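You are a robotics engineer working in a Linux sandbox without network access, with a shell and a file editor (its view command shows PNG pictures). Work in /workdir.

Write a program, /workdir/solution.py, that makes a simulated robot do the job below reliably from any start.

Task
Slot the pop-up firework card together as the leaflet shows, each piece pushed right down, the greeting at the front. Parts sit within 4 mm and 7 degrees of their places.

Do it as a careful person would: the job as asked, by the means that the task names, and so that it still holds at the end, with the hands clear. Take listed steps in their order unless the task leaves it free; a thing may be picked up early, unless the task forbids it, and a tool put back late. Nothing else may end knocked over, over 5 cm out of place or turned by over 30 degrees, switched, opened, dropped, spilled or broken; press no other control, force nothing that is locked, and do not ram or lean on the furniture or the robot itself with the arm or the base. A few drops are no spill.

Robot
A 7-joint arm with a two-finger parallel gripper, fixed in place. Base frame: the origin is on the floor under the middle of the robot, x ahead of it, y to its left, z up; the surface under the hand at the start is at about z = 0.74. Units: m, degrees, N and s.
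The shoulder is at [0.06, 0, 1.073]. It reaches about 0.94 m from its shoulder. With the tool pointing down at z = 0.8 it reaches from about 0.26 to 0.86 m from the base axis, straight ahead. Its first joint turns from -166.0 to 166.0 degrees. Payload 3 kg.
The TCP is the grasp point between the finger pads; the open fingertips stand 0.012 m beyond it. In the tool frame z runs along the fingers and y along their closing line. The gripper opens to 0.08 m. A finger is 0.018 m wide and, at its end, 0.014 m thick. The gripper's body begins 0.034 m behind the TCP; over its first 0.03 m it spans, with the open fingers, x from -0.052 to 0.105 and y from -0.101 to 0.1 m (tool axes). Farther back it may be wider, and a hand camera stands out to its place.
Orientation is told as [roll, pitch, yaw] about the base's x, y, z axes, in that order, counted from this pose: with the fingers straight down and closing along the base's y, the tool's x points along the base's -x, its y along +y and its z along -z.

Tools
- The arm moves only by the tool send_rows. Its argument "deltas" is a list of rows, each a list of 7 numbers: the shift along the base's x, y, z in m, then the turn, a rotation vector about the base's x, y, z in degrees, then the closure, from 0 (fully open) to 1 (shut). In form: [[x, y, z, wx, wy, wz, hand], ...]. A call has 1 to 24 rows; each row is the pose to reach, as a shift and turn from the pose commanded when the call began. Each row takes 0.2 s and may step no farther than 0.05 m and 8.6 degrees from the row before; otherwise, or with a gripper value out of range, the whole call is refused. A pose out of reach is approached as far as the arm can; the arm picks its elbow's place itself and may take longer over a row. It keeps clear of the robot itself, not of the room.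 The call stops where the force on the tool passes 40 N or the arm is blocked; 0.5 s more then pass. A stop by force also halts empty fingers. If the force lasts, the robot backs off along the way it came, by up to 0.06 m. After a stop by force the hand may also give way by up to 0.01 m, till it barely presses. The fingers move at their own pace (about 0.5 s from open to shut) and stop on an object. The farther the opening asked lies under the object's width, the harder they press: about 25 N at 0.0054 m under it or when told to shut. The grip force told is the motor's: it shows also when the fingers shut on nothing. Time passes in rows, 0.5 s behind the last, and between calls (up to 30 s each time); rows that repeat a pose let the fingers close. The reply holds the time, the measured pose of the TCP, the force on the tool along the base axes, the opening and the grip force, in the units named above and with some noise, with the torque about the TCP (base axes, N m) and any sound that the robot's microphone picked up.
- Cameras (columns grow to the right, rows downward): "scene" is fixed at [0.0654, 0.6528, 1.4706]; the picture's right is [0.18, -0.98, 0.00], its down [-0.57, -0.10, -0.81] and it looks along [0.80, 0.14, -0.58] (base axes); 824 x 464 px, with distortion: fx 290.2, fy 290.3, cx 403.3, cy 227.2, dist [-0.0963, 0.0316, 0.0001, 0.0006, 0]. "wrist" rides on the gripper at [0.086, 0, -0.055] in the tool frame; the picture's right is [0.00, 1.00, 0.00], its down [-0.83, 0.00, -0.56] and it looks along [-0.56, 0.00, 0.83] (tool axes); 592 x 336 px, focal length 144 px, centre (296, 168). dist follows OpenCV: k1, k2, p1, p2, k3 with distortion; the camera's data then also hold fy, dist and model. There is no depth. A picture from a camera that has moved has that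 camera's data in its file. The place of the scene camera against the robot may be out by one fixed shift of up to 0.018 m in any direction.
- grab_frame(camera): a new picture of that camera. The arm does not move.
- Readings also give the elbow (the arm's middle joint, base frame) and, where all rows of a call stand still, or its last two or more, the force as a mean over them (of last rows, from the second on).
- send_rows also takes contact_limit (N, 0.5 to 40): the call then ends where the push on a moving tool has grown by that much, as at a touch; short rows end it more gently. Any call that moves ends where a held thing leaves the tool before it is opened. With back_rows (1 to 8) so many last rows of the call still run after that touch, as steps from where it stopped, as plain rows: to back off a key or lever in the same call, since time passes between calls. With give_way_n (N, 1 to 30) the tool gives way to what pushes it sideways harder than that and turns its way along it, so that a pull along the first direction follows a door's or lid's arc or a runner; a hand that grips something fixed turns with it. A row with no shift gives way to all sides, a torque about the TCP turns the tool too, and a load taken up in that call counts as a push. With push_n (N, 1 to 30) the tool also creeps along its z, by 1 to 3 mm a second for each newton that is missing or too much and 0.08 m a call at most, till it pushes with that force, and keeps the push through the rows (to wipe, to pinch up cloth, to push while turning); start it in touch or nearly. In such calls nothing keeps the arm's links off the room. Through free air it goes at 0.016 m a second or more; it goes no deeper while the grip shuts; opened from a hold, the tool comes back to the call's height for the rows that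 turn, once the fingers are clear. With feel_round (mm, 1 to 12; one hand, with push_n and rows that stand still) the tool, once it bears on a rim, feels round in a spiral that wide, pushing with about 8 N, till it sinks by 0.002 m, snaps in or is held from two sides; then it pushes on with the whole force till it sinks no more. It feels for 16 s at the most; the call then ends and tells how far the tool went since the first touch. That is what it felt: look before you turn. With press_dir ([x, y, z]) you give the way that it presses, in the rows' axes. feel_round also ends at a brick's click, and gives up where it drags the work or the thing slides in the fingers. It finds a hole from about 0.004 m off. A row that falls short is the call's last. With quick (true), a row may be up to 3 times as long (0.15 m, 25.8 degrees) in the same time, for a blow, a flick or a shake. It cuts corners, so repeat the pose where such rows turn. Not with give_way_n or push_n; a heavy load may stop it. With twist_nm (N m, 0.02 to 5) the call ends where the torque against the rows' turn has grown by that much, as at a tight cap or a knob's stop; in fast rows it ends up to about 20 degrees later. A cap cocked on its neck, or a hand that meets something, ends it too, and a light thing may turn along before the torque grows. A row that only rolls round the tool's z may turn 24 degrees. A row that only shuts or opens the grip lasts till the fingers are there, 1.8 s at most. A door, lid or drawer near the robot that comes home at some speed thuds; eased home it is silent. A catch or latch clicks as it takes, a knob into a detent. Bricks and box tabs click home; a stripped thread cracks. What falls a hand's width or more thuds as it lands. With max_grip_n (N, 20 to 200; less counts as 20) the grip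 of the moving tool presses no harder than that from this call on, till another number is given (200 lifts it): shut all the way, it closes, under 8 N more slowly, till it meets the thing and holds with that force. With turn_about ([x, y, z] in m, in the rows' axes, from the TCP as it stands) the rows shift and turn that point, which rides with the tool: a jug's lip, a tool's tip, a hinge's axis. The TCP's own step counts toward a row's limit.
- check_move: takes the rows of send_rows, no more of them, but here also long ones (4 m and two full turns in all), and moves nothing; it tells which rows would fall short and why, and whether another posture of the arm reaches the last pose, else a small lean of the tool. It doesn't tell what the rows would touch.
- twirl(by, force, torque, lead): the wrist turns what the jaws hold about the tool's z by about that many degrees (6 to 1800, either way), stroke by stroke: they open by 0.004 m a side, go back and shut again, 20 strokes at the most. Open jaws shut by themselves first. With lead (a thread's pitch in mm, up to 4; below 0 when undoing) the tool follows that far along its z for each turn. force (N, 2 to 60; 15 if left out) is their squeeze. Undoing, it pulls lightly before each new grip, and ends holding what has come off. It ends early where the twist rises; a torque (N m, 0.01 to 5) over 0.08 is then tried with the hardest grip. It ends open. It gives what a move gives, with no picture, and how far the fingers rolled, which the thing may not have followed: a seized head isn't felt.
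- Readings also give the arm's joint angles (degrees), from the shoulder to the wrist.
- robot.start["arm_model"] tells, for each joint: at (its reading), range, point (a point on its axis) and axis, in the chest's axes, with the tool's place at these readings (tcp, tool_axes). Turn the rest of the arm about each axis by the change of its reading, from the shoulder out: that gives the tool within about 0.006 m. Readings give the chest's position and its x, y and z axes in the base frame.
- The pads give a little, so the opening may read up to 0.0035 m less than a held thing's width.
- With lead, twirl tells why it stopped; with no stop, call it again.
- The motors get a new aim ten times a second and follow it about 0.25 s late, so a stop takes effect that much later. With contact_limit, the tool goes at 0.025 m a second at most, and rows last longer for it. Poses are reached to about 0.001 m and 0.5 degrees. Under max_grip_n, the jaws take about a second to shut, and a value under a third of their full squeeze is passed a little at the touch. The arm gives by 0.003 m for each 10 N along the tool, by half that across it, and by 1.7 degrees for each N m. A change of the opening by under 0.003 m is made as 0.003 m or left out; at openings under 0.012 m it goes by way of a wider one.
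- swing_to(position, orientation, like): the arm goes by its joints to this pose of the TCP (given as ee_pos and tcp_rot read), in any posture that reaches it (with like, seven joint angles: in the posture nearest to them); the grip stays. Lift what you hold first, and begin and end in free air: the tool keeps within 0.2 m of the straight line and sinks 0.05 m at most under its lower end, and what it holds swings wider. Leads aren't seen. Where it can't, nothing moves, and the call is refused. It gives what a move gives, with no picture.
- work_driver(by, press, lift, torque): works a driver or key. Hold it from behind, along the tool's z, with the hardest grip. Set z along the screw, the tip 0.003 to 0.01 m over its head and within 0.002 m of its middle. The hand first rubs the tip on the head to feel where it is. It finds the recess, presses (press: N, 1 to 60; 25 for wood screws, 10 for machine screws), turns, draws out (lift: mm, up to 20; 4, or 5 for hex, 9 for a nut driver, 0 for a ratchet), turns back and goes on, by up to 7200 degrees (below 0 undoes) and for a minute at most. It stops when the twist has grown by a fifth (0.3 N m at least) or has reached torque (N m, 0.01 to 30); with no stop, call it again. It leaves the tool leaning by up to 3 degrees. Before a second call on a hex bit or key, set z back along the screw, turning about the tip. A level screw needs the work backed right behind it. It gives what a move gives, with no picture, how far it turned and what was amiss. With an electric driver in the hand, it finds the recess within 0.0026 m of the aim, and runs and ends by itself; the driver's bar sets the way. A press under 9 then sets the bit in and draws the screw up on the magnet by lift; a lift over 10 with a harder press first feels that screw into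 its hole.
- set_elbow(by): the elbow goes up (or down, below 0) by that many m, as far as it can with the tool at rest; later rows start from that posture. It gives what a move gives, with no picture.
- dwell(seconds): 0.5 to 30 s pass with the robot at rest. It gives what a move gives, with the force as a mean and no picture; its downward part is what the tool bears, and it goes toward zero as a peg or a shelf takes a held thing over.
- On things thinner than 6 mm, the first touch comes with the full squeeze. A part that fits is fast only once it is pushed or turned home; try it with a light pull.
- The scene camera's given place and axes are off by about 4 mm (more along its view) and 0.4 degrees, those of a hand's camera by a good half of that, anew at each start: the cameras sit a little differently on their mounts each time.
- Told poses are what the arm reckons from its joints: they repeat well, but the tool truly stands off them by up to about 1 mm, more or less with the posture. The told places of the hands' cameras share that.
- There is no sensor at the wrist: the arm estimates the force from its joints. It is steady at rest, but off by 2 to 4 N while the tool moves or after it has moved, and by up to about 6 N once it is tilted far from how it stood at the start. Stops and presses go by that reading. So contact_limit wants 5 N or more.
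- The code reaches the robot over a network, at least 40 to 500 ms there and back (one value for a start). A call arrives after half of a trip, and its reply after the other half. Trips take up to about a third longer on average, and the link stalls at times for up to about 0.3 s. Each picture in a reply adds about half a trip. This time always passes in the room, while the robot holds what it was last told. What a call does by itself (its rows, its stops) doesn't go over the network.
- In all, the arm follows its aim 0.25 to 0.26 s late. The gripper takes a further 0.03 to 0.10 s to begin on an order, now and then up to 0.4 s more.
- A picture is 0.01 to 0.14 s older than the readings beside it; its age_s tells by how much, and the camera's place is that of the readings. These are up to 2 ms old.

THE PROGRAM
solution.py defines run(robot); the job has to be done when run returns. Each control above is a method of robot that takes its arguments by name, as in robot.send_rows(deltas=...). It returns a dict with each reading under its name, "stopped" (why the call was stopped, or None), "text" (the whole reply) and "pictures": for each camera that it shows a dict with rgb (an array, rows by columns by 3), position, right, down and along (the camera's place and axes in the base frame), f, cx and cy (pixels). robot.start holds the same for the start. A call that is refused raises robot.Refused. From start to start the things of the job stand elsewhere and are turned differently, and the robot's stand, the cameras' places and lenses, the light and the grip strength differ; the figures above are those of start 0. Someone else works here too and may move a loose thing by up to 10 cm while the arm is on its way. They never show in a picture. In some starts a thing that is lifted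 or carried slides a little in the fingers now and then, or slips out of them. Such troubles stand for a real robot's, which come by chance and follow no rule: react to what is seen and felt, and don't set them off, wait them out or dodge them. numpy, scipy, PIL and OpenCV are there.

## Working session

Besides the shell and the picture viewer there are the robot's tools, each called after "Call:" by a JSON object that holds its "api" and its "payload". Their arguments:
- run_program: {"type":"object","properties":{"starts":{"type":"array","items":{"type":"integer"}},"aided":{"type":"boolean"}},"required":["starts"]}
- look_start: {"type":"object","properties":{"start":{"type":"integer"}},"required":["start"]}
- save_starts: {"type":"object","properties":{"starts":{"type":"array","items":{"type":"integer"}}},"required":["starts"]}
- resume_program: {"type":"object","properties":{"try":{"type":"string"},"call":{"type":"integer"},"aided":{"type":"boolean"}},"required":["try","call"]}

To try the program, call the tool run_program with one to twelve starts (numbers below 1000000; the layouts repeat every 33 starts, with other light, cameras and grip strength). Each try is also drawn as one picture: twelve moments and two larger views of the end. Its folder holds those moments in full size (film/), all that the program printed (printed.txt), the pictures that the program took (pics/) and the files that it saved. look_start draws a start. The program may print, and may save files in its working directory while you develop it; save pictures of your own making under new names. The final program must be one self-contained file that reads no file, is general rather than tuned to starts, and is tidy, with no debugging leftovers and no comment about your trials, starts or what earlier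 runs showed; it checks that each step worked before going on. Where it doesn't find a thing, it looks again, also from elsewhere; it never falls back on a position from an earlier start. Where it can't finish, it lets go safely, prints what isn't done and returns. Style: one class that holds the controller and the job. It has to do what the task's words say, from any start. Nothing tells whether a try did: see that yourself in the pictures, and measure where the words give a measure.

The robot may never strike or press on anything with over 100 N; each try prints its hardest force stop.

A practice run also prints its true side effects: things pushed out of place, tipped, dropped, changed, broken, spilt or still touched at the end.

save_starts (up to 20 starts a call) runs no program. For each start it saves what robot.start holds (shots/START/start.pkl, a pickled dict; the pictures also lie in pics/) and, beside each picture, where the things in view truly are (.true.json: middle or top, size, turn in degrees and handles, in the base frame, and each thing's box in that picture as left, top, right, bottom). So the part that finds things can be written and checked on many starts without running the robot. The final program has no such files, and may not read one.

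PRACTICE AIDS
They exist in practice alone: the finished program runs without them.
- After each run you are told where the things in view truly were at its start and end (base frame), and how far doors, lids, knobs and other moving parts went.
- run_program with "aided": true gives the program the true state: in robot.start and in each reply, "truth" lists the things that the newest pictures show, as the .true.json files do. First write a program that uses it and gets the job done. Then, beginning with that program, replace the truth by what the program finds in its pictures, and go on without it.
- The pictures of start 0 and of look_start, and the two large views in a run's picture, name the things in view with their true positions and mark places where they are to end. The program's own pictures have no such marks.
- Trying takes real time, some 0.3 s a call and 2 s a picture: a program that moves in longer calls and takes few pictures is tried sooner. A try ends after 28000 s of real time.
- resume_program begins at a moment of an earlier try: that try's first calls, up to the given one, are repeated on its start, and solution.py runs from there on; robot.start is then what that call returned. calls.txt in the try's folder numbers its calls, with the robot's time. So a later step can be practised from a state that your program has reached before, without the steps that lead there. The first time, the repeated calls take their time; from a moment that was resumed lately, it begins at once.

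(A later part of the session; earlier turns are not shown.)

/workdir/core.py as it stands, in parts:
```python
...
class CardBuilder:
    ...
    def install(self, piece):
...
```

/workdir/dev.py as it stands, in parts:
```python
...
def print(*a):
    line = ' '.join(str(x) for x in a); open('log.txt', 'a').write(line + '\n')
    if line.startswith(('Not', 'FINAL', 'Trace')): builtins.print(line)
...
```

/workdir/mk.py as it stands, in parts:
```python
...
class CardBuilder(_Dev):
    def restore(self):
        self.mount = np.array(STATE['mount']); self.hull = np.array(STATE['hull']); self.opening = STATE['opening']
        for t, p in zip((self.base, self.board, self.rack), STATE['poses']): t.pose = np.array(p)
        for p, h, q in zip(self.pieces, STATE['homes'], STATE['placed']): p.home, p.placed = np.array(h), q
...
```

```bash
cd /workdir && sed -n 830,1263p core.py
```

```text
    def bring(self, piece):
        """Carries the held piece low over its board, a cut-out in front of its row, to the edge next to the base."""
        holder = piece.holder
        here = to_local(holder.pose, self.tcp)
        edge = np.sign(to_local(holder.pose, np.r_[self.base.pose[:2], 0])[0]) * (holder.boxes[0][1, 0] - 17 * MM)
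        if holder is self.board:
            here[1] -= 20 * MM
            self.go(to_world(holder.pose, here), self.angles, step=0.01)
        if piece is not self.backdrop:
            self.go(to_world(holder.pose, [edge, *here[1:]]), self.angles, step=0.02)

    def hand_pose(self, piece, foot, pitch, above, lean=0.0):
        """The hand's pose that holds a piece this far above its seat, leaning forward about the middle of its joint."""
        upright = turned((-lean, 0, self.base.pose[2] + piece.turn))
        hand = upright * turned((0, -pitch, 0))
        joint = to_world(self.base.pose, piece.slot + JOINT + above * UP)
        return joint - upright.apply(JOINT) - hand.apply(foot), hand.as_euler("xyz", degrees=True)

    def put(self, piece, first_foot):
        """Lowers the held piece into its slots, presses it home and lets go."""
        height = max(self.tops(self.cutouts)[:, 2].max() + 0.02 - first_foot[2], CLEAR)
        height = TABLE + 0.13 if piece in self.struts else height
        foot, pitch = first_foot, 0.0
        tries = [(1, 0), (1, 0), (0, 0), (1, 1), (1, -1), (0, 1), (0, -1), (1, 2), (1, -2), (1, 0)]
        for _ in range(len(tries)):
            point, angles = self.hand_pose(piece, foot, pitch, 0)
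            self.travel(np.r_[point[:2], height], angles, height)
            if not self.track(self.base, self.look()):
                continue
            point, angles = self.hand_pose(piece, foot, pitch, 38 * MM + 0.3 * min(piece.height, 0.12))
            self.go(point - 0.03 * heading(angles[2]) * (piece is self.backdrop), angles)
            view = self.look()
            if not self.track(self.base, view):
                continue
            trust, aside = tries.pop(0)
            forward, up, pitch = trust * find_slide(view, self.mount, self.tcp, self.angles, piece, first_foot)
            foot = turned((0, pitch, 0)).apply(first_foot) + [forward + aside * MM, 0, up]
            if self.insert(piece, foot, pitch):
                self.held, piece.placed, piece.lost = None, True, None
                self.fingers(13 * MM)
                self.nudge(0.025 * UP, 5)
                return
            self.nudge(0.03 * UP, 6)
        raise RuntimeError(f"the {piece.name} does not go into its slots")

    def insert(self, piece, foot, pitch):
        """Lines the foot up on the way down, then goes on without corrections, which would only shake it."""
        def miss():
            joint = foot + turned((0, pitch, 0)).apply(JOINT)
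            return to_world(self.base.pose, piece.slot + JOINT) - self.tcp - turned(self.angles).apply(joint)

        self.go(*self.hand_pose(piece, foot, pitch, 40 * MM, piece.lean))
        for _ in range(6):
            if not self.nudge(np.r_[0.5 * miss()[:2], -3 * MM], contact_limit=6):
                return False
        if not self.nudge((miss()[2] + 2 * MM) * UP, 12, contact_limit=6):
            return False
        pressed = self.touch()
        seated = pressed > 0 and miss()[2] > -4 * MM
        self.nudge((pressed + 0.6 * MM) * UP, 2)
        return seated

    def touch(self, lag=1.6 * MM):
        """Feels its way down until the hand lags so far behind its aim, and gives that lag, or 0 where nothing is met."""
        start = self.tcp[2]
        for i in range(1, 19):
            self.nudge(-0.6 * MM * UP)
            pressed = self.tcp[2] - (start - 0.6 * MM * i)
            if pressed > lag:
                return pressed
        return 0.0

    # Standing leaning pieces up

    def inspect(self):
        """For each piece that stands out of the card, how well its top shows and how far off it is."""
        self.fingers(WIDE)
        views = [self.look_at(self.base.pose, self.base.pose[2] + 90 + turn, back, height)
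                 for turn, back, height in ((-35, 0.075, 0.95), (35, 0.075, 0.95), (0, 0.06, 0.95))]
        self.track(self.base, views[-1])
        return [(piece, *find_top(views, self.mount, self.base.pose, piece.slot, piece)) for piece in self.pieces[3:]]

    def lead(self, piece, off):
        """Sets the shut fingertips on top of a piece in the card, and leads that top by friction to where it should rest.

        The hand leans forward, away from the higher rows behind. Tells whether the piece sits right down.
        """
        angles = np.array([0, -10 if piece.height < 0.1 else -4, self.base.pose[2] + 90])
        start = off * piece.height / (piece.height - 0.7 * HEAD)
        goal = [0, -0.02 * piece.lean * piece.height, 0]
        top = to_world(self.base.pose, piece.slot + piece.height * UP + start + np.array([-5 * np.sign(off[0]), -3, 0]) * MM)
        point = top + turned(angles).apply(12 * MM * UP)
        self.fingers(0)
        down = self.feel_down(point, angles, lag=0.85 * MM) > 0 and self.tcp[2] < point[2] + 2.5 * MM
        self.nudge(turned((0, 0, self.base.pose[2])).apply(goal - start), 14, contact_limit=8)
        self.nudge(4 * MM * UP, 8)
        self.nudge(0.025 * UP, 4)
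        return down

    def stands_well(self, piece, off):
        """Whether a piece whose top is this far off still has its middle and its tilt within the task's limits."""
        x, y = off[:2] / MM
        if piece is self.backdrop:
            return abs(y) < 6
        if piece.height > 0.1:
            return abs(x) < 2.6 and y < 6
        return abs(x) < 3.2 or (piece.height < 0.07 and -2.5 < y < 3.3)

    def tidy(self):
        """Straightens what leans too far in the play of its slots, and checks the finished card.

        A cut-out rests best leaning forward against its strut: there friction keeps it from tipping sideways.
        """
        for _ in range(20):
            tops = self.inspect()
            missing = [piece.name for piece, score, _ in tops if score < 0.3]
            if missing:
                raise RuntimeError(f"the {missing[0]} does not show in its place")
            askew = [(piece, off) for piece, _, off in tops if not self.stands_well(piece, off)]
            if not askew:
                return
            self.lead(*askew[0])
        raise RuntimeError("some pieces still lean in their slots")

    # Picking up a fallen piece

    def blocks(self):
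        """The boxes that the hand has to keep clear of."""
        blocks = [(thing.pose, corners) for thing in (self.base, self.board, self.rack) for corners in thing.boxes]
        for piece in self.pieces:
            if piece.lost is None:
                pose, place = self.where(piece)
                half = np.abs(heading(piece.turn)) * piece.width / 2 + np.abs(heading(piece.turn + 90)) * 5 * MM
                blocks.append((pose, place + np.array([-half, half + (piece.height + 2 * MM) * UP])))
        return blocks

    def twins(self, piece, sign):
        """The outlines of the pieces in their places that show the same sign as this one."""
        return [to_world(pose, place + turned((0, 0, other.turn)).apply(mark.contour[:, 0]))
                for other in self.pieces for pose, place in [self.where(other)] for mark in other.signs
                if other.lost is None and other.name.split()[1:] == piece.name.split()[1:] and mark.upright == sign.upright]

    def refresh(self, views, centre):
        """Updates the poses of the things near a centre, which work on a fallen piece may have shifted."""
        for thing in (self.base, self.board, self.rack):
            if distance(thing.pose, thing.boxes[0], np.r_[centre[:2], 0]) < 0.06:
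                fits = [fit(thing, thing.pose, views, self.mount, rough=rough) for rough in ((), (12, 8, 4))]
                pose, _, share = max(fits, key=lambda result: result[2])
                if share > 0.55:
                    thing.pose = pose

    def seek(self, piece):
        """Looks for a fallen piece from all sides; gives the place of its foot and its rotation, or None."""
        centres = [piece.lost, to_world(piece.holder.pose, [0, -0.1, 0]), self.base.pose, piece.holder.pose]
        height = 0.99 if piece is self.backdrop else 0.925
        self.fingers(20 * MM)
        for _ in range(6):
            centre = centres.pop(0)
            views = [self.look_at(centre, self.azimuth(centre) + turn, 0.07, height) for turn in (-60, 10, 80, 150)]
            self.refresh(views, centre)
            finds = [(score * (1.3 if sign.upright else 1), foot, turn) for sign in piece.signs
                     for score, foot, turn in [find_loose(views, self.mount, sign, centre, self.twins(piece, sign))]]
            score, foot, turn = max(finds, key=lambda find: find[0])
            middle = foot + turn.apply(piece.height / 2 * UP)
            if score > 0.3 and np.linalg.norm(middle[:2] - centre[:2]) < 0.06:
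                piece.lost = middle
                return self.settled(piece, foot, turn)
            centres = [middle] * int(score > 0.25) + centres + [centre]
        return None

    def settled(self, piece, foot, turn):
        """The pose of a piece that lies about level, set flat on what is under it."""
        along = turn.apply(UP)
        if abs(turn.apply([0, 1, 0])[2]) < 0.99 or abs(along[2]) > 0.07 + 0.1 * (piece.height < 0.03):
            return foot, turn
        flat = turned((90, 0, 90 + np.degrees(np.arctan2(along[1], along[0]))))
        place = foot + piece.height / 2 * (along - flat.apply(UP))
        rise = sunk(place + flat.apply(piece.contour[:, 0]), self.blocks()) + 1.5 * MM
        return (place + rise * UP, flat) if abs(rise) < 5.5 * MM else (foot, turn)

    def grips(self, piece, foot, turn):
        """The grips on a fallen piece that keep clear of everything, first those that bring it nearest to upright."""
        blocks, found = self.blocks(), []
        for (rank, (x, z, axis, width)), side, most in itertools.product(enumerate(piece.holds), (1, -1), (0, 12, 25)):
            line, spot = side * turn.as_matrix()[:, axis], foot + turn.apply([x, 0, z]) * MM
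            slope, yaw = np.degrees(np.arcsin(np.clip(line[2], -1, 1))), np.degrees(np.arctan2(line[1], line[0])) - 90
            roll = np.clip(slope, -most, most)
            if abs(slope - roll) > (12 if axis == 2 else 32) or abs(slope) < most - 8 or not -95 < self.wrist_turn(spot, yaw) < 185:
                continue
            righted = Rotation.from_rotvec((axis == 1) * (roll - slope) * heading(yaw), degrees=True) * turn
            base, up = spot - righted.apply([x, 0, z]) * MM, righted.apply(UP)
            if axis == 2:
                base, up = base + piece.height / 2 * up, np.sign(righted.apply([0, 1, 0])[2]) * righted.apply([0, 1, 0])
            spot = spot - width / 2 * MM * np.sin(np.radians(abs(slope - roll))) * UP
            hand, frame = hand_points(width), turned((roll, 0, yaw))
            level = np.clip(-in_hand(spot, frame, base, up)[1], -20, 40)
            for pitch, shift in itertools.product([level, *range(-20, 41, 10)], np.array([-2.5, 0, -6.5, 3, 6.5]) * MM):
                axes = frame * turned((0, pitch, 0))
                tcp = spot - axes.apply([shift, 0, -4 * MM])
                tcp += max(sunk(tcp + axes.apply(hand), blocks), 0) * UP
                local = axes.inv().apply(np.vstack([spot, foot + turn.apply(piece.contour[:, 0])]) - tcp)
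                bite = min(local[0, 2] + 12 * MM, 6 * MM)
                if bite < -0.5 * MM or abs(local[0, 0]) > 7.5 * MM or local[:, 2].max() > BODY - 3 * MM:
                    continue
                held, upright = in_hand(tcp, axes, base, up)
                point, angles = self.stand_pose(held, upright)
                ready = axis == 1 and abs(upright) < 1 and held[2] < piece.depth - piece.height + 3 * MM
                stands = -22 < upright < 75 and sunk(point + turned(angles).apply(hand), blocks) < -3 * MM
                merit = (20 * ready + 10 * (stands and axis != 2) + bite / MM - 0.5 * rank - 0.02 * abs(pitch)
                         - 0.05 * abs(slope - roll) - 100 * abs(shift + 2.5 * MM * ready))
                found.append(Record(merit=merit, tcp=tcp, angles=axes.as_euler("xyz", degrees=True), opening=(width + 12) * MM,
                                    axis=axis, base=base, up=up, ready=ready, stands=stands, side=side))
        return found

    def scoops(self, piece, foot, turn):
        """The grips with a rolled hand on a lying piece's free top edge, which the lower finger lifts as it closes."""
        def along(angle):
            return np.cos(np.radians(angle)) * heading(way) + np.sin(np.radians(angle)) * UP

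        across, _, up = turn.as_matrix().T
        way, slope = np.degrees([np.arctan2(up[1], up[0]), np.arcsin(np.clip(up[2], -1, 1))])
        opening = min(1.3 * piece.height, WIDE)
        blocks, hand, found = self.blocks(), hand_points(opening / MM, 0), []
        offsets = np.arange(-24, 25, 6) * MM if piece is self.backdrop else [0]
        for x, roll, side, bite in itertools.product(offsets, np.arange(25, 56, 2.5), (1, -1), np.array([14, 11, 8]) * MM):
            askew = 90 - roll - slope - np.degrees(opening / 2 / piece.height)
            angles, out = np.array([-side * roll, 0, way - 90 * side]), along(90 - roll)
            tcp = foot + x * across + piece.height * up + (opening / 2 - 4 * MM) * along(180 - roll) + (12 * MM - bite) * out
            if (abs(across[2]) < 0.25 and -10 < askew < 22 and -95 < self.wrist_turn(tcp, angles[2]) < 185
                    and sunk(tcp + turned(angles).apply(hand), blocks) < 0):
                merit = 17 - 0.2 * abs(askew) + 0.4 * bite / MM - 30 * abs(x) + 20 * x * across @ heading(angles[2])
                base = tcp - x * across - (piece.height + 12 * MM - bite) * out
                found.append(Record(merit=merit, tcp=tcp, angles=angles, opening=opening, axis=1, base=base, up=out, ready=True))
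        return found

    def landed(self, piece, foot, turn):
        """Where a piece has fallen into a free slot of its kind, presses it home there and tells so."""
        joint, head = (to_local(self.base.pose, foot + turn.apply(z)) - z for z in (JOINT, (piece.height - 0.7 * HEAD) * UP))
        square = abs(turn.apply([0, 1, 0]) @ heading(self.base.pose[2] + piece.turn + 90)) > 0.98 and turn.apply(UP)[2] > 0.98
        for other in self.struts if piece in self.struts else [piece]:
            if square and not other.placed and np.abs(joint - other.slot).max() < 4.5 * MM:
                piece.slot, other.slot = other.slot, piece.slot
                piece.placed = self.lead(piece, (head - piece.slot) * [1, 1, 0])
                piece.lost = None if piece.placed else piece.lost
                return piece.placed
        return False

    def recover(self, piece):
        """Works a fallen piece step by step into a pose in which it can be taken upright by its faces.

        Gives the place of its foot in the hand's frame, or None where the hand can't get at it.
        """
        missed = 0
        for _ in range(14):
            pose = self.seek(piece)
            if pose is None or self.landed(piece, *pose):
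                return None
            grips = sorted(self.grips(piece, *pose) + self.scoops(piece, *pose), key=lambda grip: -grip.merit)
            grip = next((grip for grip in grips[missed:120:4] if self.reaches(grip.tcp, grip.angles)), None)
            if grip is None or missed > 1:
                missed = 0
                if not (self.shove if piece is self.backdrop else self.drag)(piece, *pose) and grip is None:
                    return None
                continue
            missed = 0 if self.pick(piece, grip) else missed + 1
            if self.held:
                foot, pitch = in_hand(self.tcp, turned(self.angles), grip.base, grip.up)
                self.move(self.tcp + 0.03 * (turned(self.angles).apply(UP) if grip.ready else UP), self.angles, step=5 * MM)
                if grip.ready:
                    return foot
                if grip.axis == 2:
                    self.lay_on_wall(piece, foot, pitch, grip.side)
                else:
                    self.set_down(piece, foot, pitch, grip.stands)
            self.let_go(grip.opening)
        return None

    def pick(self, piece, grip):
        """Feels its way into a grip on a fallen piece and closes the fingers, gently where they meet its edges."""
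        out = turned(grip.angles).apply(UP) if grip.axis == 1 and abs(grip.angles[0]) > 5 else UP
        self.fingers(grip.opening)
        self.travel(grip.tcp + 0.03 * out, grip.angles)
        self.move(grip.tcp + 6 * MM * out, grip.angles, step=5 * MM, contact_limit=6)
        self.move(grip.tcp - 2 * MM * out * (not grip.ready), grip.angles, step=1 * MM, contact_limit=6)
        self.opening = 0
        self.send([np.zeros(6)] * 6, max_grip_n=200 if grip.ready else 20)
        if 1.5 * MM < self.state["finger_gap"] < (6 * MM if grip.axis == 1 else grip.opening - 9 * MM):
            self.held = piece
        return self.held is not None

    def feel_down(self, point, angles, height=CLEAR, lag=1.6 * MM):
        """Goes to a point where the hand or what it holds should touch down, and gives the lag with which it presses."""
        self.travel(point + 0.03 * UP, angles, height)
        self.move(point + 6 * MM * UP, angles, step=5 * MM, contact_limit=6)
        self.move(point + 2.5 * MM * UP, angles, step=1 * MM, contact_limit=6)
        return self.touch(lag)

    def drag(self, piece, foot, turn):
        """Sets the shut fingertips on a lying piece that can't be gripped, and draws it to where there is more room."""
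        blocks, hand, contour = self.blocks(), hand_points(0), foot + turn.apply(piece.contour[:, 0])
        spots = [foot + turn.apply([x, 0, z]) * MM for x, z, axis, width in piece.holds if axis != 1 and width > 20]
        normal = turn.apply([0, 1, 0])
        if not spots or abs(normal[2]) < 0.5 or distance(self.base.pose, self.base.boxes[0], piece.lost) < 0:
            return False
        shifts = []
        for way, length in itertools.product(range(0, 360, 10), np.arange(20, 121, 20) * MM):
            shift = length * heading(way)
            if self.on_table(piece.lost + shift) > -20 * MM and self.radius(piece.lost + shift) < REACH - 0.03 and all(
                    sunk(contour + t * shift, blocks) < max(sunk(contour, blocks), 0) + 3 * MM for t in np.linspace(0, 1, 8)[1:]):
                rooms = [min(distance(pose, corners, spot + shift) - 70 * MM * (corners[1, 2] > 45 * MM) for pose, corners in blocks)
                         for spot in spots]
                shifts.append((min(max(rooms), 40 * MM) - 0.1 * length, shift))
        for _, shift in sorted(shifts, key=lambda option: -option[0])[:12]:
            for pitch, spot, yaw in itertools.product((0, 15, -15), spots, turn.as_euler("xyz", degrees=True)[2] + np.arange(0, 360, 45)):
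                angles, tips = (0, pitch, yaw), turned((0, pitch, yaw)).apply(hand)
                tcp = spot + 1.5 * MM * UP - tips[tips[:, 2] < tips[:, 2].min() + 0.1 * MM].mean(0)
                free = all(sunk(tcp + t * shift + tips, blocks) < 0 for t in np.linspace(0, 1, 6))
                if free and -90 < self.wrist_turn(spot, yaw) < 180 and self.reaches(tcp, angles):
                    self.fingers(0)
                    self.feel_down(tcp, angles)
                    self.nudge(shift, 20, push_n=6, press_dir=[0, 0, -1])
                    self.nudge(0.02 * UP, 4)
                    piece.lost = piece.lost + shift
                    self.let_go(20 * MM)
                    return True
        return False

    def shove(self, piece, foot, turn):
        """Pushes a sheet that lies flat on something toward its foot, with two fingertips, until its top edge tips up."""
        blocks, contour = self.blocks(), foot + turn.apply(piece.contour[:, 0])
        across, _, up = turn.as_matrix().T
        middle = piece.lost + np.linspace(-0.5, 0.5, 25)[:, None] * piece.width * across
        borne = [length for length in np.arange(0, 0.16, 2 * MM) if sunk(middle - length * up, blocks) > -4 * MM]
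        shift = -(max(borne, default=0) + 8 * MM) * up
        if abs(up[2]) > 0.1 or foot[2] < TABLE + 8 * MM or sunk(contour + shift, blocks) > 2 * MM:
            return False
        for x, opening, turn_by in itertools.product(np.array([0, 6, -6, 12, -12]) * MM, (46, 34, 60, 22), (0, 180)):
            angles = (0, 0, np.degrees(np.arctan2(up[1], up[0])) + turn_by)
            tcp, hand = foot + (piece.height + 16 * MM) * up + x * across + 6 * MM * UP, turned(angles).apply(hand_points(opening, 0))
            free = all(sunk(tcp + t * (shift - 7 * MM * up) + hand, blocks) < 0 for t in np.linspace(0, 1, 9))
            if free and -90 < self.wrist_turn(tcp, angles[2]) < 180 and self.reaches(tcp + shift, angles):
                self.fingers(opening * MM)
                self.travel(tcp + 0.03 * UP, angles)
                if self.move(tcp, angles, step=2 * MM, contact_limit=6):
                    self.move(tcp + shift - 7 * MM * up, angles, step=4 * MM, contact_limit=6)
                    self.nudge(0.02 * up, 4)
                    piece.lost = piece.lost + shift
                self.let_go(20 * MM)
                return True
        return False

    def stand_pose(self, foot, pitch):
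        angles = np.array([0, pitch, self.board.pose[2] + 180])
        return to_world(self.board.pose, STAND) - turned(angles).apply(foot), angles

    def set_down(self, piece, foot, pitch, upright):
        """Takes the held piece to the free place beside the board and lowers it until it touches the table."""
        point, angles = self.stand_pose(foot, pitch)
        if not upright:
            angles = np.array([0, np.clip(wrap(pitch - 90, 180), -20, 40), self.board.pose[2] + 90 * np.sign(pitch)])
            contour = turned(angles).apply(foot + turned((0, -pitch, 0)).apply(piece.contour[:, 0]))
            point = to_world(self.board.pose, LAY) - contour[np.argmax(piece.contour[:, 0, 2])] + heading(self.board.pose[2] - 90) * HEAD
            point += sunk(point + np.vstack([contour - 1.5 * MM * UP, turned(angles).apply(hand_points(3))]), []) * UP
        self.nudge(self.feel_down(point, angles, 1.0) * UP)
        piece.lost = self.tcp

    def lay_on_wall(self, piece, middle, pitch, side):
        """Lays a strut, held flat with its top to this side, on the base's front wall, with that top jutting out."""
        angles = np.array([0, pitch, self.base.pose[2] + 90 + 90 * side])
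        point = to_world(self.base.pose, np.array([0, -58.5, 51.5]) * MM) - turned(angles).apply(middle)
        self.travel(point + 0.08 * UP, angles)
        self.track(self.base, self.look())
        piece.lost = to_world(self.base.pose, np.array([0, -58.5, 51.5]) * MM)
        self.nudge(self.feel_down(piece.lost - turned(angles).apply(middle), angles) * UP)

    def let_go(self, opening):
        """Opens the fingers and draws them back, up and upright."""
        self.held, self.opening = None, opening
        self.send([np.zeros(6)] * 4, max_grip_n=200)
        self.move(self.tcp + turned(self.angles).apply(0.04 * UP), self.angles, step=0.01)
        self.rise(CLEAR)
        self.go(self.tcp, [0, 0, self.angles[2]])

    # The job

    def install(self, piece):
        for _ in range(4):
            try:
                foot = self.take(piece) if piece.lost is None else self.recover(piece)
                if foot is not None:
                    self.foot = foot
                    if piece.lost is None:
                        self.bring(piece)
                    self.put(piece, foot)
                return
            except LookupError as trouble:
                print(f"Trouble: {trouble}.")

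    def build(self):
        self.survey()
        self.read_colours()
        self.hull = ConvexHull(np.vstack([outline(t, t.pose) for t in (self.base, self.board, self.rack)])[:, :2]).equations
        homes = [(holder, holder.pose.copy()) for holder in (self.board, self.rack)]
        self.face_front()
        for step in (self.pieces[i:i + 3] for i in range(0, 13, 3)):
            for piece in step * 2:
                if not piece.placed:
                    self.install(piece)
            if not all(piece.placed for piece in step):
                raise RuntimeError("a fallen piece could not be picked up")
        for holder, home in homes:
            if np.linalg.norm(holder.pose[:2] - home[:2]) > 25 * MM:
                self.shift(holder, lambda: home)
        self.tidy()

    def withdraw(self):
        """Sets down what the hand still holds, and takes the hand clear of everything."""
        for step in (lambda: self.held and self.set_down(self.held, self.foot, 0, True), lambda: self.let_go(min(self.state['finger_gap'] + 12 * MM, WIDE))):
            try:
                step()
            except (RuntimeError, LookupError, self.robot.Refused) as trouble:
                print(f"While withdrawing: {trouble}.")

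    def run(self):
        try:
            self.build()
        except (RuntimeError, self.robot.Refused) as trouble:
            print(f"Not finished: {trouble}.")
            print("Not in the card:", ", ".join(piece.name for piece in self.pieces if not piece.placed) or "nothing")
        self.withdraw()


def run(robot):
    CardBuilder(robot).run()
```

```bash
cd /workdir && cat dev.py mk.py tmp/stress.py tmp/sl.sh; cat tmp/e12.py tmp/e14.py; ls; ls tmp
```

```text
# ---- development logging ----
import pickle, time, traceback
np.set_printoptions(suppress=True, linewidth=200, precision=3)
_Core = CardBuilder
import builtins
def print(*a):
    line = ' '.join(str(x) for x in a); open('log.txt', 'a').write(line + '\n')
    if line.startswith(('Not', 'FINAL', 'Trace')): builtins.print(line)
_fs = find_slide
def find_slide(*a):
    r = _fs(*a); print('   slide', (np.array(r[:3]) * [1e3, 1e3, 1]).round(2), *r[3:]); return r
_fl = find_loose; LAST = [0]
def find_loose(*a):
    r = _fl(*a); LAST.append(r[0]); print('   loose', r[0], r[1]); return r
class CardBuilder(_Core):
    quiet = ''; n = 0; tag = 'survey'; truth = None; calls = 0
    def send(self, rows, **k):
        self.calls += 1
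        try: r = super().send(rows, **k)
        except LookupError: print('! slip at call', self.calls + self.n, self.tag, (to_local(self.board.pose, self.tcp) * 1e3).round()); raise
        self.trace.append((self.tag, rows[-1], self.state['ee_pos'], self.state['tcp_rot'], self.state['wrist_force'], self.state['finger_gap'], self.state['clock']))
        if not r: print('   STOP', self.state['stopped'][:70], self.tcp, self.state['wrist_force'])
        if 'sound' in self.state or 'heard' in self.state['text']: print('   SOUND', [l for l in self.state['text'].split('\n') if 'sound' in l or 'heard' in l])
        return r
    def look(self):
        o = self.robot.grab_frame(camera='wrist'); p = dict(o['pictures']['wrist'])
        self.truth = o.get('truth')
        p.update(ee=self.state['ee_pos'], rot=self.state['tcp_rot'], gap=self.state['finger_gap'], truth=self.truth, tag=self.tag, mount=self.mount,
                 poses=[t.pose for t in (self.base, self.board, self.rack)], held=self.held and self.held.name, foot=self.foot)
        pickle.dump(p, open('v%03d.pkl' % self.n, 'wb')); self.n += 1
        return make_view(p, p['gap'])
    def err(self, thing):
        for t in self.truth or []:
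            if t['name'].endswith(thing.name): return ((thing.pose - [*t['centre'][:2], t['yaw']]) * [1e3, 1e3, 0]).round(1)[:2], float(round(wrap(thing.pose[2] - t['yaw']), 1))
    def track(self, thing, view, *a):
        old = thing.pose.copy(); sh = fit(thing, thing.pose, [view], self.mount)[2]
        r = super().track(thing, view, *a)
        print('  track v%03d' % (self.n - 1), thing.name, r, '%.2f' % sh, ((thing.pose - old) * [1e3, 1e3, 1]).round(2), self.err(thing) or ''); return r
    def locate(self, thing, *a):
        r = super().locate(thing, *a); print(' locate', thing.name, r, thing.pose, r and self.err(thing)); return r
    def calibrate(self):
        r = super().calibrate(); print(' mount', self.mount * [1e3, 1e3, 1e3, 1, 1, 1]); return r
    def greeting(self, s):
        r = super().greeting(s); print(' greeting', s, round(r, 3)); return r
    def slide(self, thing, spot, turn, opening, goal, lift):
        print(' slide', thing.name, thing.pose, '->', goal, spot, turn); self.tag = 'slide'; return super().slide(thing, spot, turn, opening, goal, lift)
    def card(self):
        if not self.truth: return ''
        o = {}; st = []; bd = ''
        for t in self.truth:
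            x, y, z = to_local(self.base.pose, t['centre']) * 1e3
            if abs(x) > 70 or abs(y) > 70 or z > 110: continue
            if 'firework' in t['name']:
                c = round(x / 40); r = ['short', 'medium', 'tall'].index(t['name'].split()[0]); o[r, c] = (x - 40 * c, y + 39 - 26 * r, t['tilt'])
            if 'strut' in t['name']: st.append((round(x), round(y), t['tilt']))
            if 'backd' in t['name']: bd = 'bd %+.0f,%+.0f/%d' % (x, y - 39, t['tilt'])
        return ' '.join('%d,%d/%d' % s for s in sorted(st)) + ' | ' + ' '.join('%+.0f,%+.0f/%d' % o[k] for k in sorted(o)) + ' ' + bd
    def take(self, piece):
        self.tag = 'take ' + piece.name; self.save(piece)
        print(piece.name, 'clock', self.state['clock'], 'call', self.calls + self.n)
        return super().take(piece)
    def save(self, piece):
        pickle.dump(dict(mount=self.mount, poses=[t.pose for t in (self.base, self.board, self.rack)], homes=[p.home for p in self.pieces], placed=[p.placed for p in self.pieces], hull=self.hull, opening=self.opening, call=self.calls + self.n), open('state%02d.pk' % self.pieces.index(piece) if False else 'state%02d.pk' % [p.name for p in self.pieces].index(piece.name), 'wb'))
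    def insert(self, piece, foot, pitch, *a):
        self.tag = 'insert ' + piece.name; r = super().insert(piece, foot, pitch, *a)
        p, ang = self.hand_pose(piece, foot, pitch, 0, piece.lean)
        print('   insert', r, 'off', ((to_local(self.base.pose, self.tcp) - to_local(self.base.pose, p)) * 1e3).round(1), wrap(self.angles - ang).round(1), self.state['wrist_force']); return r
    def put(self, piece, *a):
        self.tag = 'put ' + piece.name; r = super().put(piece, *a)
        if self.truth: self.tag = 'after'; self.look(); print('   CARD', self.card())
        return r
    def nearest(self, piece, c):
        ts = [t for t in self.truth or [] if (piece.name.split()[0] + ' fire' if 'cut' in piece.name else piece.name.split()[-1][:5]) in t['name']]
        return min(ts, key=lambda t: np.linalg.norm(np.array(t['centre']) - c), default=None)
    def seek(self, piece):
        self.tag = 'seek ' + piece.name; r = super().seek(piece)
        if r is None: print('! seek v%d' % (self.n - 1), 'NOT FOUND', [(to_local(self.base.pose, t['centre']) * 1e3).round() for t in [self.nearest(piece, piece.lost)] if t]); return r
        foot, turn = r; c = foot + turn.apply(piece.height / 2 * UP); x, y, z = turn.as_matrix().T
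        t = self.nearest(piece, c)
        print('! seek v%d c%d' % (self.n - 1, self.calls + self.n), '/'.join('%.2f' % x for x in LAST[-len(piece.signs):]), (to_local(self.base.pose, c) * 1e3).round(), 'yaw %d roll %d tilt %d' % (wrap(np.degrees(np.arctan2(x[1], x[0])) - self.base.pose[2], 180), np.degrees(np.arcsin(np.clip(x[2], -1, 1))), np.degrees(np.arccos(np.clip(z[2], -1, 1)))),
              *(['err', ((c - t['centre']) * 1e3).round(), t['tilt']] if t else [])); return r
    def reaches(self, *a):
        self.calls += 1; return super().reaches(*a)
    def pick(self, piece, g):
        self.tag = 'grip'; r = super().pick(piece, g)
        print('!  %s w%d rp %d,%d%s%s' % ('grip' if hasattr(g, 'side') else 'scoop', g.opening * 1e3 - 12, *g.angles[:2], ' ready' * bool(g.ready), ' stands' * bool(getattr(g, 'stands', 0))), 'ok' if r else 'MISSED %.1f' % (self.state['finger_gap'] * 1e3)); return r
    def drag(self, piece, *a):
        self.tag = 'drag'; c = piece.lost; r = super().drag(piece, *a); print('!  drag', r, ((to_local(self.base.pose, piece.lost) - to_local(self.base.pose, c)) * 1e3).round()); return r
    def shove(self, piece, *a):
        self.tag = 'shove'; c = piece.lost; r = super().shove(piece, *a); print('!  shove', r, ((to_local(self.rack.pose, piece.lost) - to_local(self.rack.pose, c)) * 1e3).round()); return r
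    def inspect(self):
        self.tag = 'inspect'; r = super().inspect(); print(self.quiet + 'HEADS', ' '.join('%.2f(%+.1f,%+.1f)' % (s, *(d[:2] * 1e3)) for _, s, d in r)); print(self.quiet + 'FINAL', self.card()); return r
    acts = []
    def lead(self, piece, off):
        self.tag = 'lead'; self.acts.append('l%d' % (self.pieces.index(piece) - 3)); r = super().lead(piece, off); print('! landed' if piece.lost is not None else ' lead', piece.name, (off * 1e3).round(1), r); return r
    def tidy(self):
        self.quiet = ' '; self.acts = []
        try: super().tidy()
        finally: print('FINAL', self.card(), '[' + ' '.join(self.acts) + ']')
    def run(self):
        self.trace = []
        try: super().run()
        except Exception: print(traceback.format_exc())
        pickle.dump(self.trace, open('trace.pk', 'wb')); print('cpu', time.process_time())
"""mk.py rundir state exp.py : builds solution.py = core + dev + restored state + experiment"""
import sys, pickle, numpy as np
d, n, exp = sys.argv[1:4]
s = pickle.load(open('runs/%s/state%02d.pk' % (d, int(n)), 'rb'))
lit = repr({k: (np.array(v).tolist() if k != 'placed' else v) for k, v in s.items()})
open('solution.py', 'w').write(open('core.py').read() + open('dev.py').read() + '''
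STATE = %s
_Dev = CardBuilder
class CardBuilder(_Dev):
    def restore(self):
        self.mount = np.array(STATE['mount']); self.hull = np.array(STATE['hull']); self.opening = STATE['opening']
        for t, p in zip((self.base, self.board, self.rack), STATE['poses']): t.pose = np.array(p)
        for p, h, q in zip(self.pieces, STATE['homes'], STATE['placed']): p.home, p.placed = np.array(h), q
    def things(self, word=''):
        return [t for t in self.truth or [] if word in t['name']]
''' % lit + open(exp).read())
print('state call', s['call'])

_Dev = CardBuilder
_print = print
def print(*a): open('log.txt', 'a').write(' '.join(str(x) for x in a) + '\n')
class CardBuilder(_Dev):
    fuse = None
    def send(self, rows, **k):
        if self.held and self.fuse is not None and self.held.lost is None and not self.tag.startswith('insert'):
            if self.fuse < len(rows):
                n, self.fuse = self.fuse, None
                rows = [[*map(float, r), 1.0 if i < n else 0.9] for i, r in enumerate(list(rows)[:n + 3])]
                self.state = self.robot.send_rows(deltas=rows); self.state = self.robot.send_rows(deltas=[[0, 0, 0, 0, 0, 0, 0.9]] * 2); self.calls += 2
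                piece, self.held = self.held, None; piece.lost = self.tcp; self.opening = 0.008
                print('! DROP', piece.name, 'call', self.calls + self.n, 'v', self.n, (to_local(self.base.pose, self.tcp) * 1e3).round())
                raise LookupError('dropped')
            self.fuse -= len(rows)
        return super().send(rows, **k)
    def take(self, piece):
        self.fuse = int(self.rng.integers(3, 28 if 'cut' in piece.name else 20)) if self.rng.random() < SHARE[piece.name.split()[-1]] else None
        return super().take(piece)
    def install(self, piece):
        if piece.placed: return
        try: super().install(piece)
        except (RuntimeError, self.robot.Refused) as e:
            print('! ERROR', e)
            if self.held: self.rise(1.0); self.travel(to_world(self.board.pose, [-150, 60, 200] * np.array(MM)), self.angles, 1.0); self.let_go(0.02)
        if not piece.placed:
            print('! FAILED', piece.name); piece.placed = True; piece.lost = piece.lost if piece.lost is not None else self.tcp
    def tidy(self): self.inspect()
    def run(self):
        self.rng = np.random.default_rng(int(abs(self.tcp[0] * 1e4)) + int(self.robot.start['pictures']['wrist']['rgb'].sum() % 1000)); super().run()
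SHARE = {'strut': 1, 'cut-out': 0.45, 'backdrop': 1}
for d in "$@"; do echo "== $d"; grep -E "^(!|Not|Trace|FINAL)|insert False" runs/$d/log.txt | sed -E 's/ cut-out//; s/\.\]/]/; s/([0-9])\. /\1 /g; s/\[ +/[/g; s/ +/ /g; s/ merit.*//; s/insert False.*/insert False/' | uniq -c | sed -E 's/^ +1 //; s/^ +//' | cut -c1-130 | head -${N:-60}; done
    def build(self):
        self.restore()
        for piece, c in zip(self.struts, ([0.655, 0.205, 0.741], [0.691, 0.163, 0.747], [0.614, 0.249, 0.754])): piece.lost = np.array(c)
        for piece in self.struts[:2]: self.install(piece); print('! placed', piece.placed)
    def build(self):
        self.restore()
        self.rack.pose = np.array([0.719, 0.212, -67.0])
        self.backdrop.lost = np.array([0.81, 0.25, 0.9]); self.install(self.backdrop); print('! placed', self.backdrop.placed); self.inspect()
core.py
dev.py
mk.py
pics
runs
shots
solution.py
start0
tmp
a.py
core_v16.py
core_v17.py
core_v18.py
core_v19.py
core_v20.py
core_v21.py
core_v22.py
core_v23.py
e1.py
e10.py
e11.py
e12.py
e13.py
e14.py
e15.py
e2.py
e3.py
e4.py
e5.py
e6.py
e7.py
e8.py
e9.py
fp.py
hd.sh
held.py
ld.py
lean.py
lib.py
m.png
m1.png
mont.py
mount6.npy
ortho.py
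s1.py
s10.py
s11.py
s2.py
s3.py
s4.py
s5.py
s6.py
s7.py
s8.py
s9.py
show.py
sl.sh
st.py
stress.py
t1.py
t10.py
t11.py
t12.py
t13.py
t14.py
t2.py
t3.py
t4.py
t5.py
t6.py
t7.py
t8.py
t9.py
tab.py
tab2.py
tr.py
vis.py
zoom.py
```

```bash
cd /workdir && cp core.py tmp/core_v24.py && cat core.py dev.py > solution.py && python3 -c "import ast;ast.parse(open('solution.py').read())"
```

```text
(no output)
```

Call:
{"api": "run_program", "payload": {"starts": [20,26], "aided": true}}

```text
start 20: the program ran to its end; ended at 642 s after 539 calls; force stops 0; side effects: none; picture: runs/054_start20/film.png
truly, at the start (base frame, m): pop-up card base middle [0.608, 0.37, 0.765], turned -62.0 degrees; slotted card strut middle [0.745, 0.2, 0.763], turned 22.0 degrees; slotted card strut middle [0.768, 0.145, 0.763], turned 22.0 degrees; slotted card strut middle [0.791, 0.089, 0.763], turned 22.0 degrees; short firework cut-out middle [0.354, 0.484, 0.781], turned -47.0 degrees; short firework cut-out middle [0.399, 0.436, 0.781], turned -47.0 degrees; short firework cut-out middle [0.309, 0.532, 0.781], turned -47.0 degrees; medium firework cut-out middle [0.454, 0.487, 0.794], turned -47.0 degrees; medium firework cut-out middle [0.363, 0.583, 0.794], turned -47.0 degrees; medium firework cut-out middle [0.409, 0.535, 0.794], turned -47.0 degrees; tall firework cut-out middle [0.419, 0.636, 0.807], turned -47.0 degrees; tall firework cut-out middle [0.51, 0.54, 0.807], turned -47.0 degrees; tall firework cut-out middle [0.465, 0.588, 0.807], turned -47.0 degrees; night sky backdrop middle [0.881, 0.192, 0.818], turned -68.0 degrees; cut-out board middle [0.409, 0.535, 0.751], turned -47.0 degrees; yellow baby t-shirt middle [0.214, 0.795, 0.748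], its own corners (two of the hem, then the upper outer ends) [[0.108, 0.766, 0.742], [0.112, 0.761, 0.755], [0.118, 0.867, 0.745], [0.122, 0.879, 0.749]], the middle of its top edge [0.215, 0.686, 0.761], 32% lying open
truly, at the end (base frame, m): pop-up card base middle [0.61, 0.374, 0.765], turned -47.0 degrees; slotted card strut middle [0.583, 0.403, 0.776], turned 43.0 degrees; slotted card strut middle [0.61, 0.374, 0.776], turned 43.0 degrees; slotted card strut middle [0.638, 0.345, 0.776], turned 43.0 degrees; short firework cut-out middle [0.554, 0.377, 0.798], turned -47.0 degrees; short firework cut-out middle [0.581, 0.348, 0.798], turned -47.0 degrees; short firework cut-out middle [0.609, 0.318, 0.798], turned -47.0 degrees; medium firework cut-out middle [0.572, 0.393, 0.811], turned -47.0 degrees; medium firework cut-out middle [0.601, 0.366, 0.811], turned -47.0 degrees; medium firework cut-out middle [0.626, 0.334, 0.811], turned -47.0 degrees; tall firework cut-out middle [0.59, 0.41, 0.824], turned -47.0 degrees; tall firework cut-out middle [0.617, 0.381, 0.824], turned -47.0 degrees; tall firework cut-out middle [0.644, 0.351, 0.824], turned -47.0 degrees; night sky backdrop middle [0.639, 0.401, 0.835], turned -47.0 degrees; cut-out board middle [0.408, 0.535, 0.751], turned -47.0 degrees; strut board middle [0.802, 0.16, 0.751], turned -67.0 degrees
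FINAL -41,0/0 -1,0/0 39,1/0 | -1,-0/0 -2,-0/0 -1,+0/0 -1,-2/5 -1,+1/0 -1,-3/5 -1,-3/5 -1,-3/5 -1,-4/5 bd -1,+1/0 []

start 26: the program ran to its end; ended at 894 s after 605 calls; force stops 0; side effects: none; picture: runs/054_start26/film.png
truly, at the start (base frame, m): pop-up card base middle [0.598, 0.321, 0.765], turned 85.0 degrees; slotted card strut middle [0.714, 0.212, 0.763], turned 46.0 degrees; slotted card strut middle [0.757, 0.17, 0.763], turned 46.0 degrees; slotted card strut middle [0.801, 0.129, 0.763], turned 46.0 degrees; short firework cut-out middle [0.368, 0.46, 0.781], turned -45.0 degrees; short firework cut-out middle [0.414, 0.413, 0.781], turned -45.0 degrees; short firework cut-out middle [0.321, 0.506, 0.781], turned -45.0 degrees; medium firework cut-out middle [0.467, 0.466, 0.794], turned -45.0 degrees; medium firework cut-out middle [0.374, 0.559, 0.794], turned -45.0 degrees; medium firework cut-out middle [0.421, 0.513, 0.794], turned -45.0 degrees; tall firework cut-out middle [0.428, 0.614, 0.807], turned -45.0 degrees; tall firework cut-out middle [0.522, 0.52, 0.807], turned -45.0 degrees; tall firework cut-out middle [0.475, 0.567, 0.807], turned -45.0 degrees; night sky backdrop middle [0.842, 0.259, 0.818], turned -44.0 degrees; cut-out board middle [0.421, 0.513, 0.751], turned -45.0 degrees
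truly, at the end (base frame, m): pop-up card base middle [0.6, 0.325, 0.765], turned -43.0 degrees; slotted card strut middle [0.571, 0.353, 0.776], turned 47.0 degrees; slotted card strut middle [0.6, 0.325, 0.776], turned 47.0 degrees; slotted card strut middle [0.629, 0.298, 0.776], turned 47.0 degrees; short firework cut-out middle [0.545, 0.323, 0.798], turned -43.0 degrees; short firework cut-out middle [0.573, 0.298, 0.798], turned -43.0 degrees; short firework cut-out middle [0.602, 0.27, 0.798], turned -43.0 degrees; medium firework cut-out middle [0.56, 0.341, 0.811], turned -43.0 degrees; medium firework cut-out middle [0.589, 0.314, 0.811], turned -43.0 degrees; medium firework cut-out middle [0.618, 0.287, 0.811], turned -43.0 degrees; tall firework cut-out middle [0.577, 0.359, 0.824], turned -43.0 degrees; tall firework cut-out middle [0.606, 0.332, 0.824], turned -43.0 degrees; tall firework cut-out middle [0.635, 0.305, 0.824], turned -43.0 degrees; night sky backdrop middle [0.626, 0.354, 0.835], turned -43.0 degrees; strut board middle [0.785, 0.2, 0.751], turned -44.0 degrees; cut-out board middle [0.42, 0.513, 0.751], turned -45.0 degrees
FINAL -39,0/0 1,-1/0 41,-1/0 | +2,-1/5 -0,-0/0 +0,-1/0 +1,-3/5 +1,-3/5 +0,-4/5 +1,-5/5 +1,-5/5 +1,-5/5 bd +1,-1/0 [l3 l6]
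```

```bash
cd /workdir && N=20 sh tmp/sl.sh 054_start20 054_start26
```

```text
== 054_start20
FINAL -41,0/0 -1,0/0 39,1/0 | -1,-0/0 -2,-0/0 -1,+0/0 -1,-2/5 -1,+1/0 -1,-3/5 -1,-3/5 -1,-3/5 -1,-4/5 bd -1,+1/0 []
== 054_start26
FINAL -39,0/0 1,-1/0 41,-1/0 | +2,-1/5 -0,-0/0 +0,-1/0 +1,-3/5 +1,-3/5 +0,-4/5 +1,-5/5 +1,-5/5 +1,-5/5 bd +1,-1/0 [l3 l6]
```

```bash
cd /workdir && N=20 sh tmp/sl.sh 045_start20 045_start26; sed -n 125,140p runs/045_start20/calls.txt | cut -c1-150; grep -n "slip" -B6 -A3 runs/045_start26/log.txt | cut -c1-160 | head -30
```

```text
== 045_start20
! slip at call 131 put right strut [294 36 130]
! seek v28 c142 0.39/0.19 [40 -1 37] yaw 89 roll 0 tilt 0 err [-0 -0 1.] 0
! drag False [0 0 0]
! seek v32 c153 0.40/0.24 [40 -1 37] yaw 89 roll 0 tilt 0 err [-0 -0 1.] 0
! drag False [0 0 0]
Not finished: a fallen piece could not be picked up.
Not in the card: right strut, short pink, short yellow cut-out, short teal cut-out, medium yellow cut-out, medium teal cut-out, me
== 045_start26
! slip at call 156 insert right strut [303 -7 79]
! seek v33 c166 0.38/0.23 [40 -1 36] yaw 89 roll 0 tilt 0 err [-0 0 0.] 0
! drag False [0 0 0]
! seek v37 c176 0.38/0.23 [40 -1 36] yaw 89 roll 0 tilt 0 err [-1 0 0.] 0
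! drag False [0 0 0]
Not finished: a fallen piece could not be picked up.
Not in the card: right strut, short pink, short yellow cut-out, short teal cut-out, medium yellow cut-out, medium teal cut-out, me
125 165.7 s send_rows
126 167.5 s send_rows
127 169.0 s send_rows
128 170.8 s send_rows
129 172.8 s send_rows
130 174.0 s send_rows
131 175.9 s send_rows
132 177.3 s send_rows
133 178.4 s send_rows
134 181.2 s send_rows
135 181.3 s grab_frame
136 184.2 s send_rows
137 184.4 s grab_frame
138 187.1 s send_rows
139 187.2 s grab_frame
140 190.1 s send_rows
35-right strut clock 225.6 call 135
36-  track v027 strut board True 0.78 [-0.97 -0.24  0.02] (array([-0.9,  0.8]), 1.0)
37-   foot [ -0.55    0.    -28.502]
38-  track v028 base True 0.92 [0.54 0.28 0.27] (array([ 0.6, -0. ]), 0.2)
39-  track v029 base True 0.65 [-0.11 -0.07  0.06] (array([ 0.5, -0.1]), 0.3)
40-   slide [0.25 0.48 0.04]
41:! slip at call 156 insert right strut [303.  -7.  79.]
42:Trouble: the right strut slipped out of the fingers.
43-   loose 0.3775720000267029 [0.628 0.295 0.762]
44-   loose 0.23055464029312134 [0.767 0.425 0.746]
45-! seek v33 c166 0.38/0.23 [40. -1. 36.] yaw 89 roll 0 tilt 0 err [-0.  0.  0.] 0
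```

```bash
cd /workdir && cat > tmp/e16.py <<'E'
    def build(self):
        self.restore()
        p = self.struts[2]; p.lost = self.tcp; self.install(p); print('FINAL placed', p.placed)
        self.install(self.cutouts[0])
E
python3 mk.py 045_start20 2 tmp/e16.py
```

```text
state call 119
```

Call:
{"api": "resume_program", "payload": {"try": "045_start20", "call": 131, "aided": true}}

```text
start 20: the program ran to its end; ended at 264 s after 65 calls; force stops 0; side effects: none; picture: runs/055_start20/film.png
truly, at the start (base frame, m): pop-up card base middle [0.608, 0.37, 0.765], turned -62.0 degrees; slotted card strut middle [0.745, 0.2, 0.763], turned 22.0 degrees; slotted card strut middle [0.768, 0.145, 0.763], turned 22.0 degrees; slotted card strut middle [0.791, 0.089, 0.763], turned 22.0 degrees; short firework cut-out middle [0.354, 0.484, 0.781], turned -47.0 degrees; short firework cut-out middle [0.399, 0.436, 0.781], turned -47.0 degrees; short firework cut-out middle [0.309, 0.532, 0.781], turned -47.0 degrees; medium firework cut-out middle [0.454, 0.487, 0.794], turned -47.0 degrees; medium firework cut-out middle [0.363, 0.583, 0.794], turned -47.0 degrees; medium firework cut-out middle [0.409, 0.535, 0.794], turned -47.0 degrees; tall firework cut-out middle [0.419, 0.636, 0.807], turned -47.0 degrees; tall firework cut-out middle [0.51, 0.54, 0.807], turned -47.0 degrees; tall firework cut-out middle [0.465, 0.588, 0.807], turned -47.0 degrees; night sky backdrop middle [0.881, 0.192, 0.818], turned -68.0 degrees; cut-out board middle [0.409, 0.535, 0.751], turned -47.0 degrees; yellow baby t-shirt middle [0.214, 0.795, 0.748], its own corners (two of the hem, then the upper outer ends) [[0.108, 0.766, 0.742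], [0.112, 0.761, 0.755], [0.118, 0.867, 0.745], [0.122, 0.879, 0.749]], the middle of its top edge [0.215, 0.686, 0.761], 32% lying open
truly, at the end (base frame, m): pop-up card base middle [0.61, 0.373, 0.765], turned -48.0 degrees; slotted card strut middle [0.583, 0.403, 0.776], turned 42.0 degrees; slotted card strut middle [0.61, 0.373, 0.776], turned 43.0 degrees; slotted card strut middle [0.637, 0.344, 0.776], turned 42.0 degrees; short firework cut-out middle [0.554, 0.377, 0.798], turned -47.0 degrees; short firework cut-out middle [0.399, 0.436, 0.781], turned -47.0 degrees; short firework cut-out middle [0.309, 0.532, 0.781], turned -47.0 degrees; medium firework cut-out middle [0.454, 0.487, 0.794], turned -47.0 degrees; medium firework cut-out middle [0.363, 0.583, 0.794], turned -47.0 degrees; medium firework cut-out middle [0.409, 0.535, 0.794], turned -47.0 degrees; tall firework cut-out middle [0.419, 0.636, 0.807], turned -47.0 degrees; tall firework cut-out middle [0.51, 0.54, 0.807], turned -47.0 degrees; tall firework cut-out middle [0.465, 0.588, 0.807], turned -47.0 degrees; night sky backdrop middle [0.881, 0.192, 0.818], turned -68.0 degrees; cut-out board middle [0.409, 0.535, 0.751], turned -47.0 degrees; pop-up card leaflet middle [0.856, 0.551, 0.873], turned -37.0 degrees
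FINAL placed True
```

```bash
cd /workdir; ls runs | tail -3; N=20 sh tmp/sl.sh 055_start20; grep CARD runs/055_start20/log.txt
```

```text
054_start20
054_start26
055_start20
== 055_start20
! seek v3 c11 0.39/0.20 [40 -1 36] yaw 89 roll 0 tilt 0 err [-0 -0 0.] 0
! landed right strut [-0.4 -1.2 0 ] True
FINAL placed True
   CARD -41,1/0 -1,0/0 39,1/0 | -1,+1/0 
```

```bash
cd /workdir && sed -i "s/^SHARE = .*/SHARE = {'strut': 0.5, 'cut-out': 0.3, 'backdrop': 1}/" tmp/stress.py && cat core.py dev.py tmp/stress.py > solution.py
```

```text
(no output)
```

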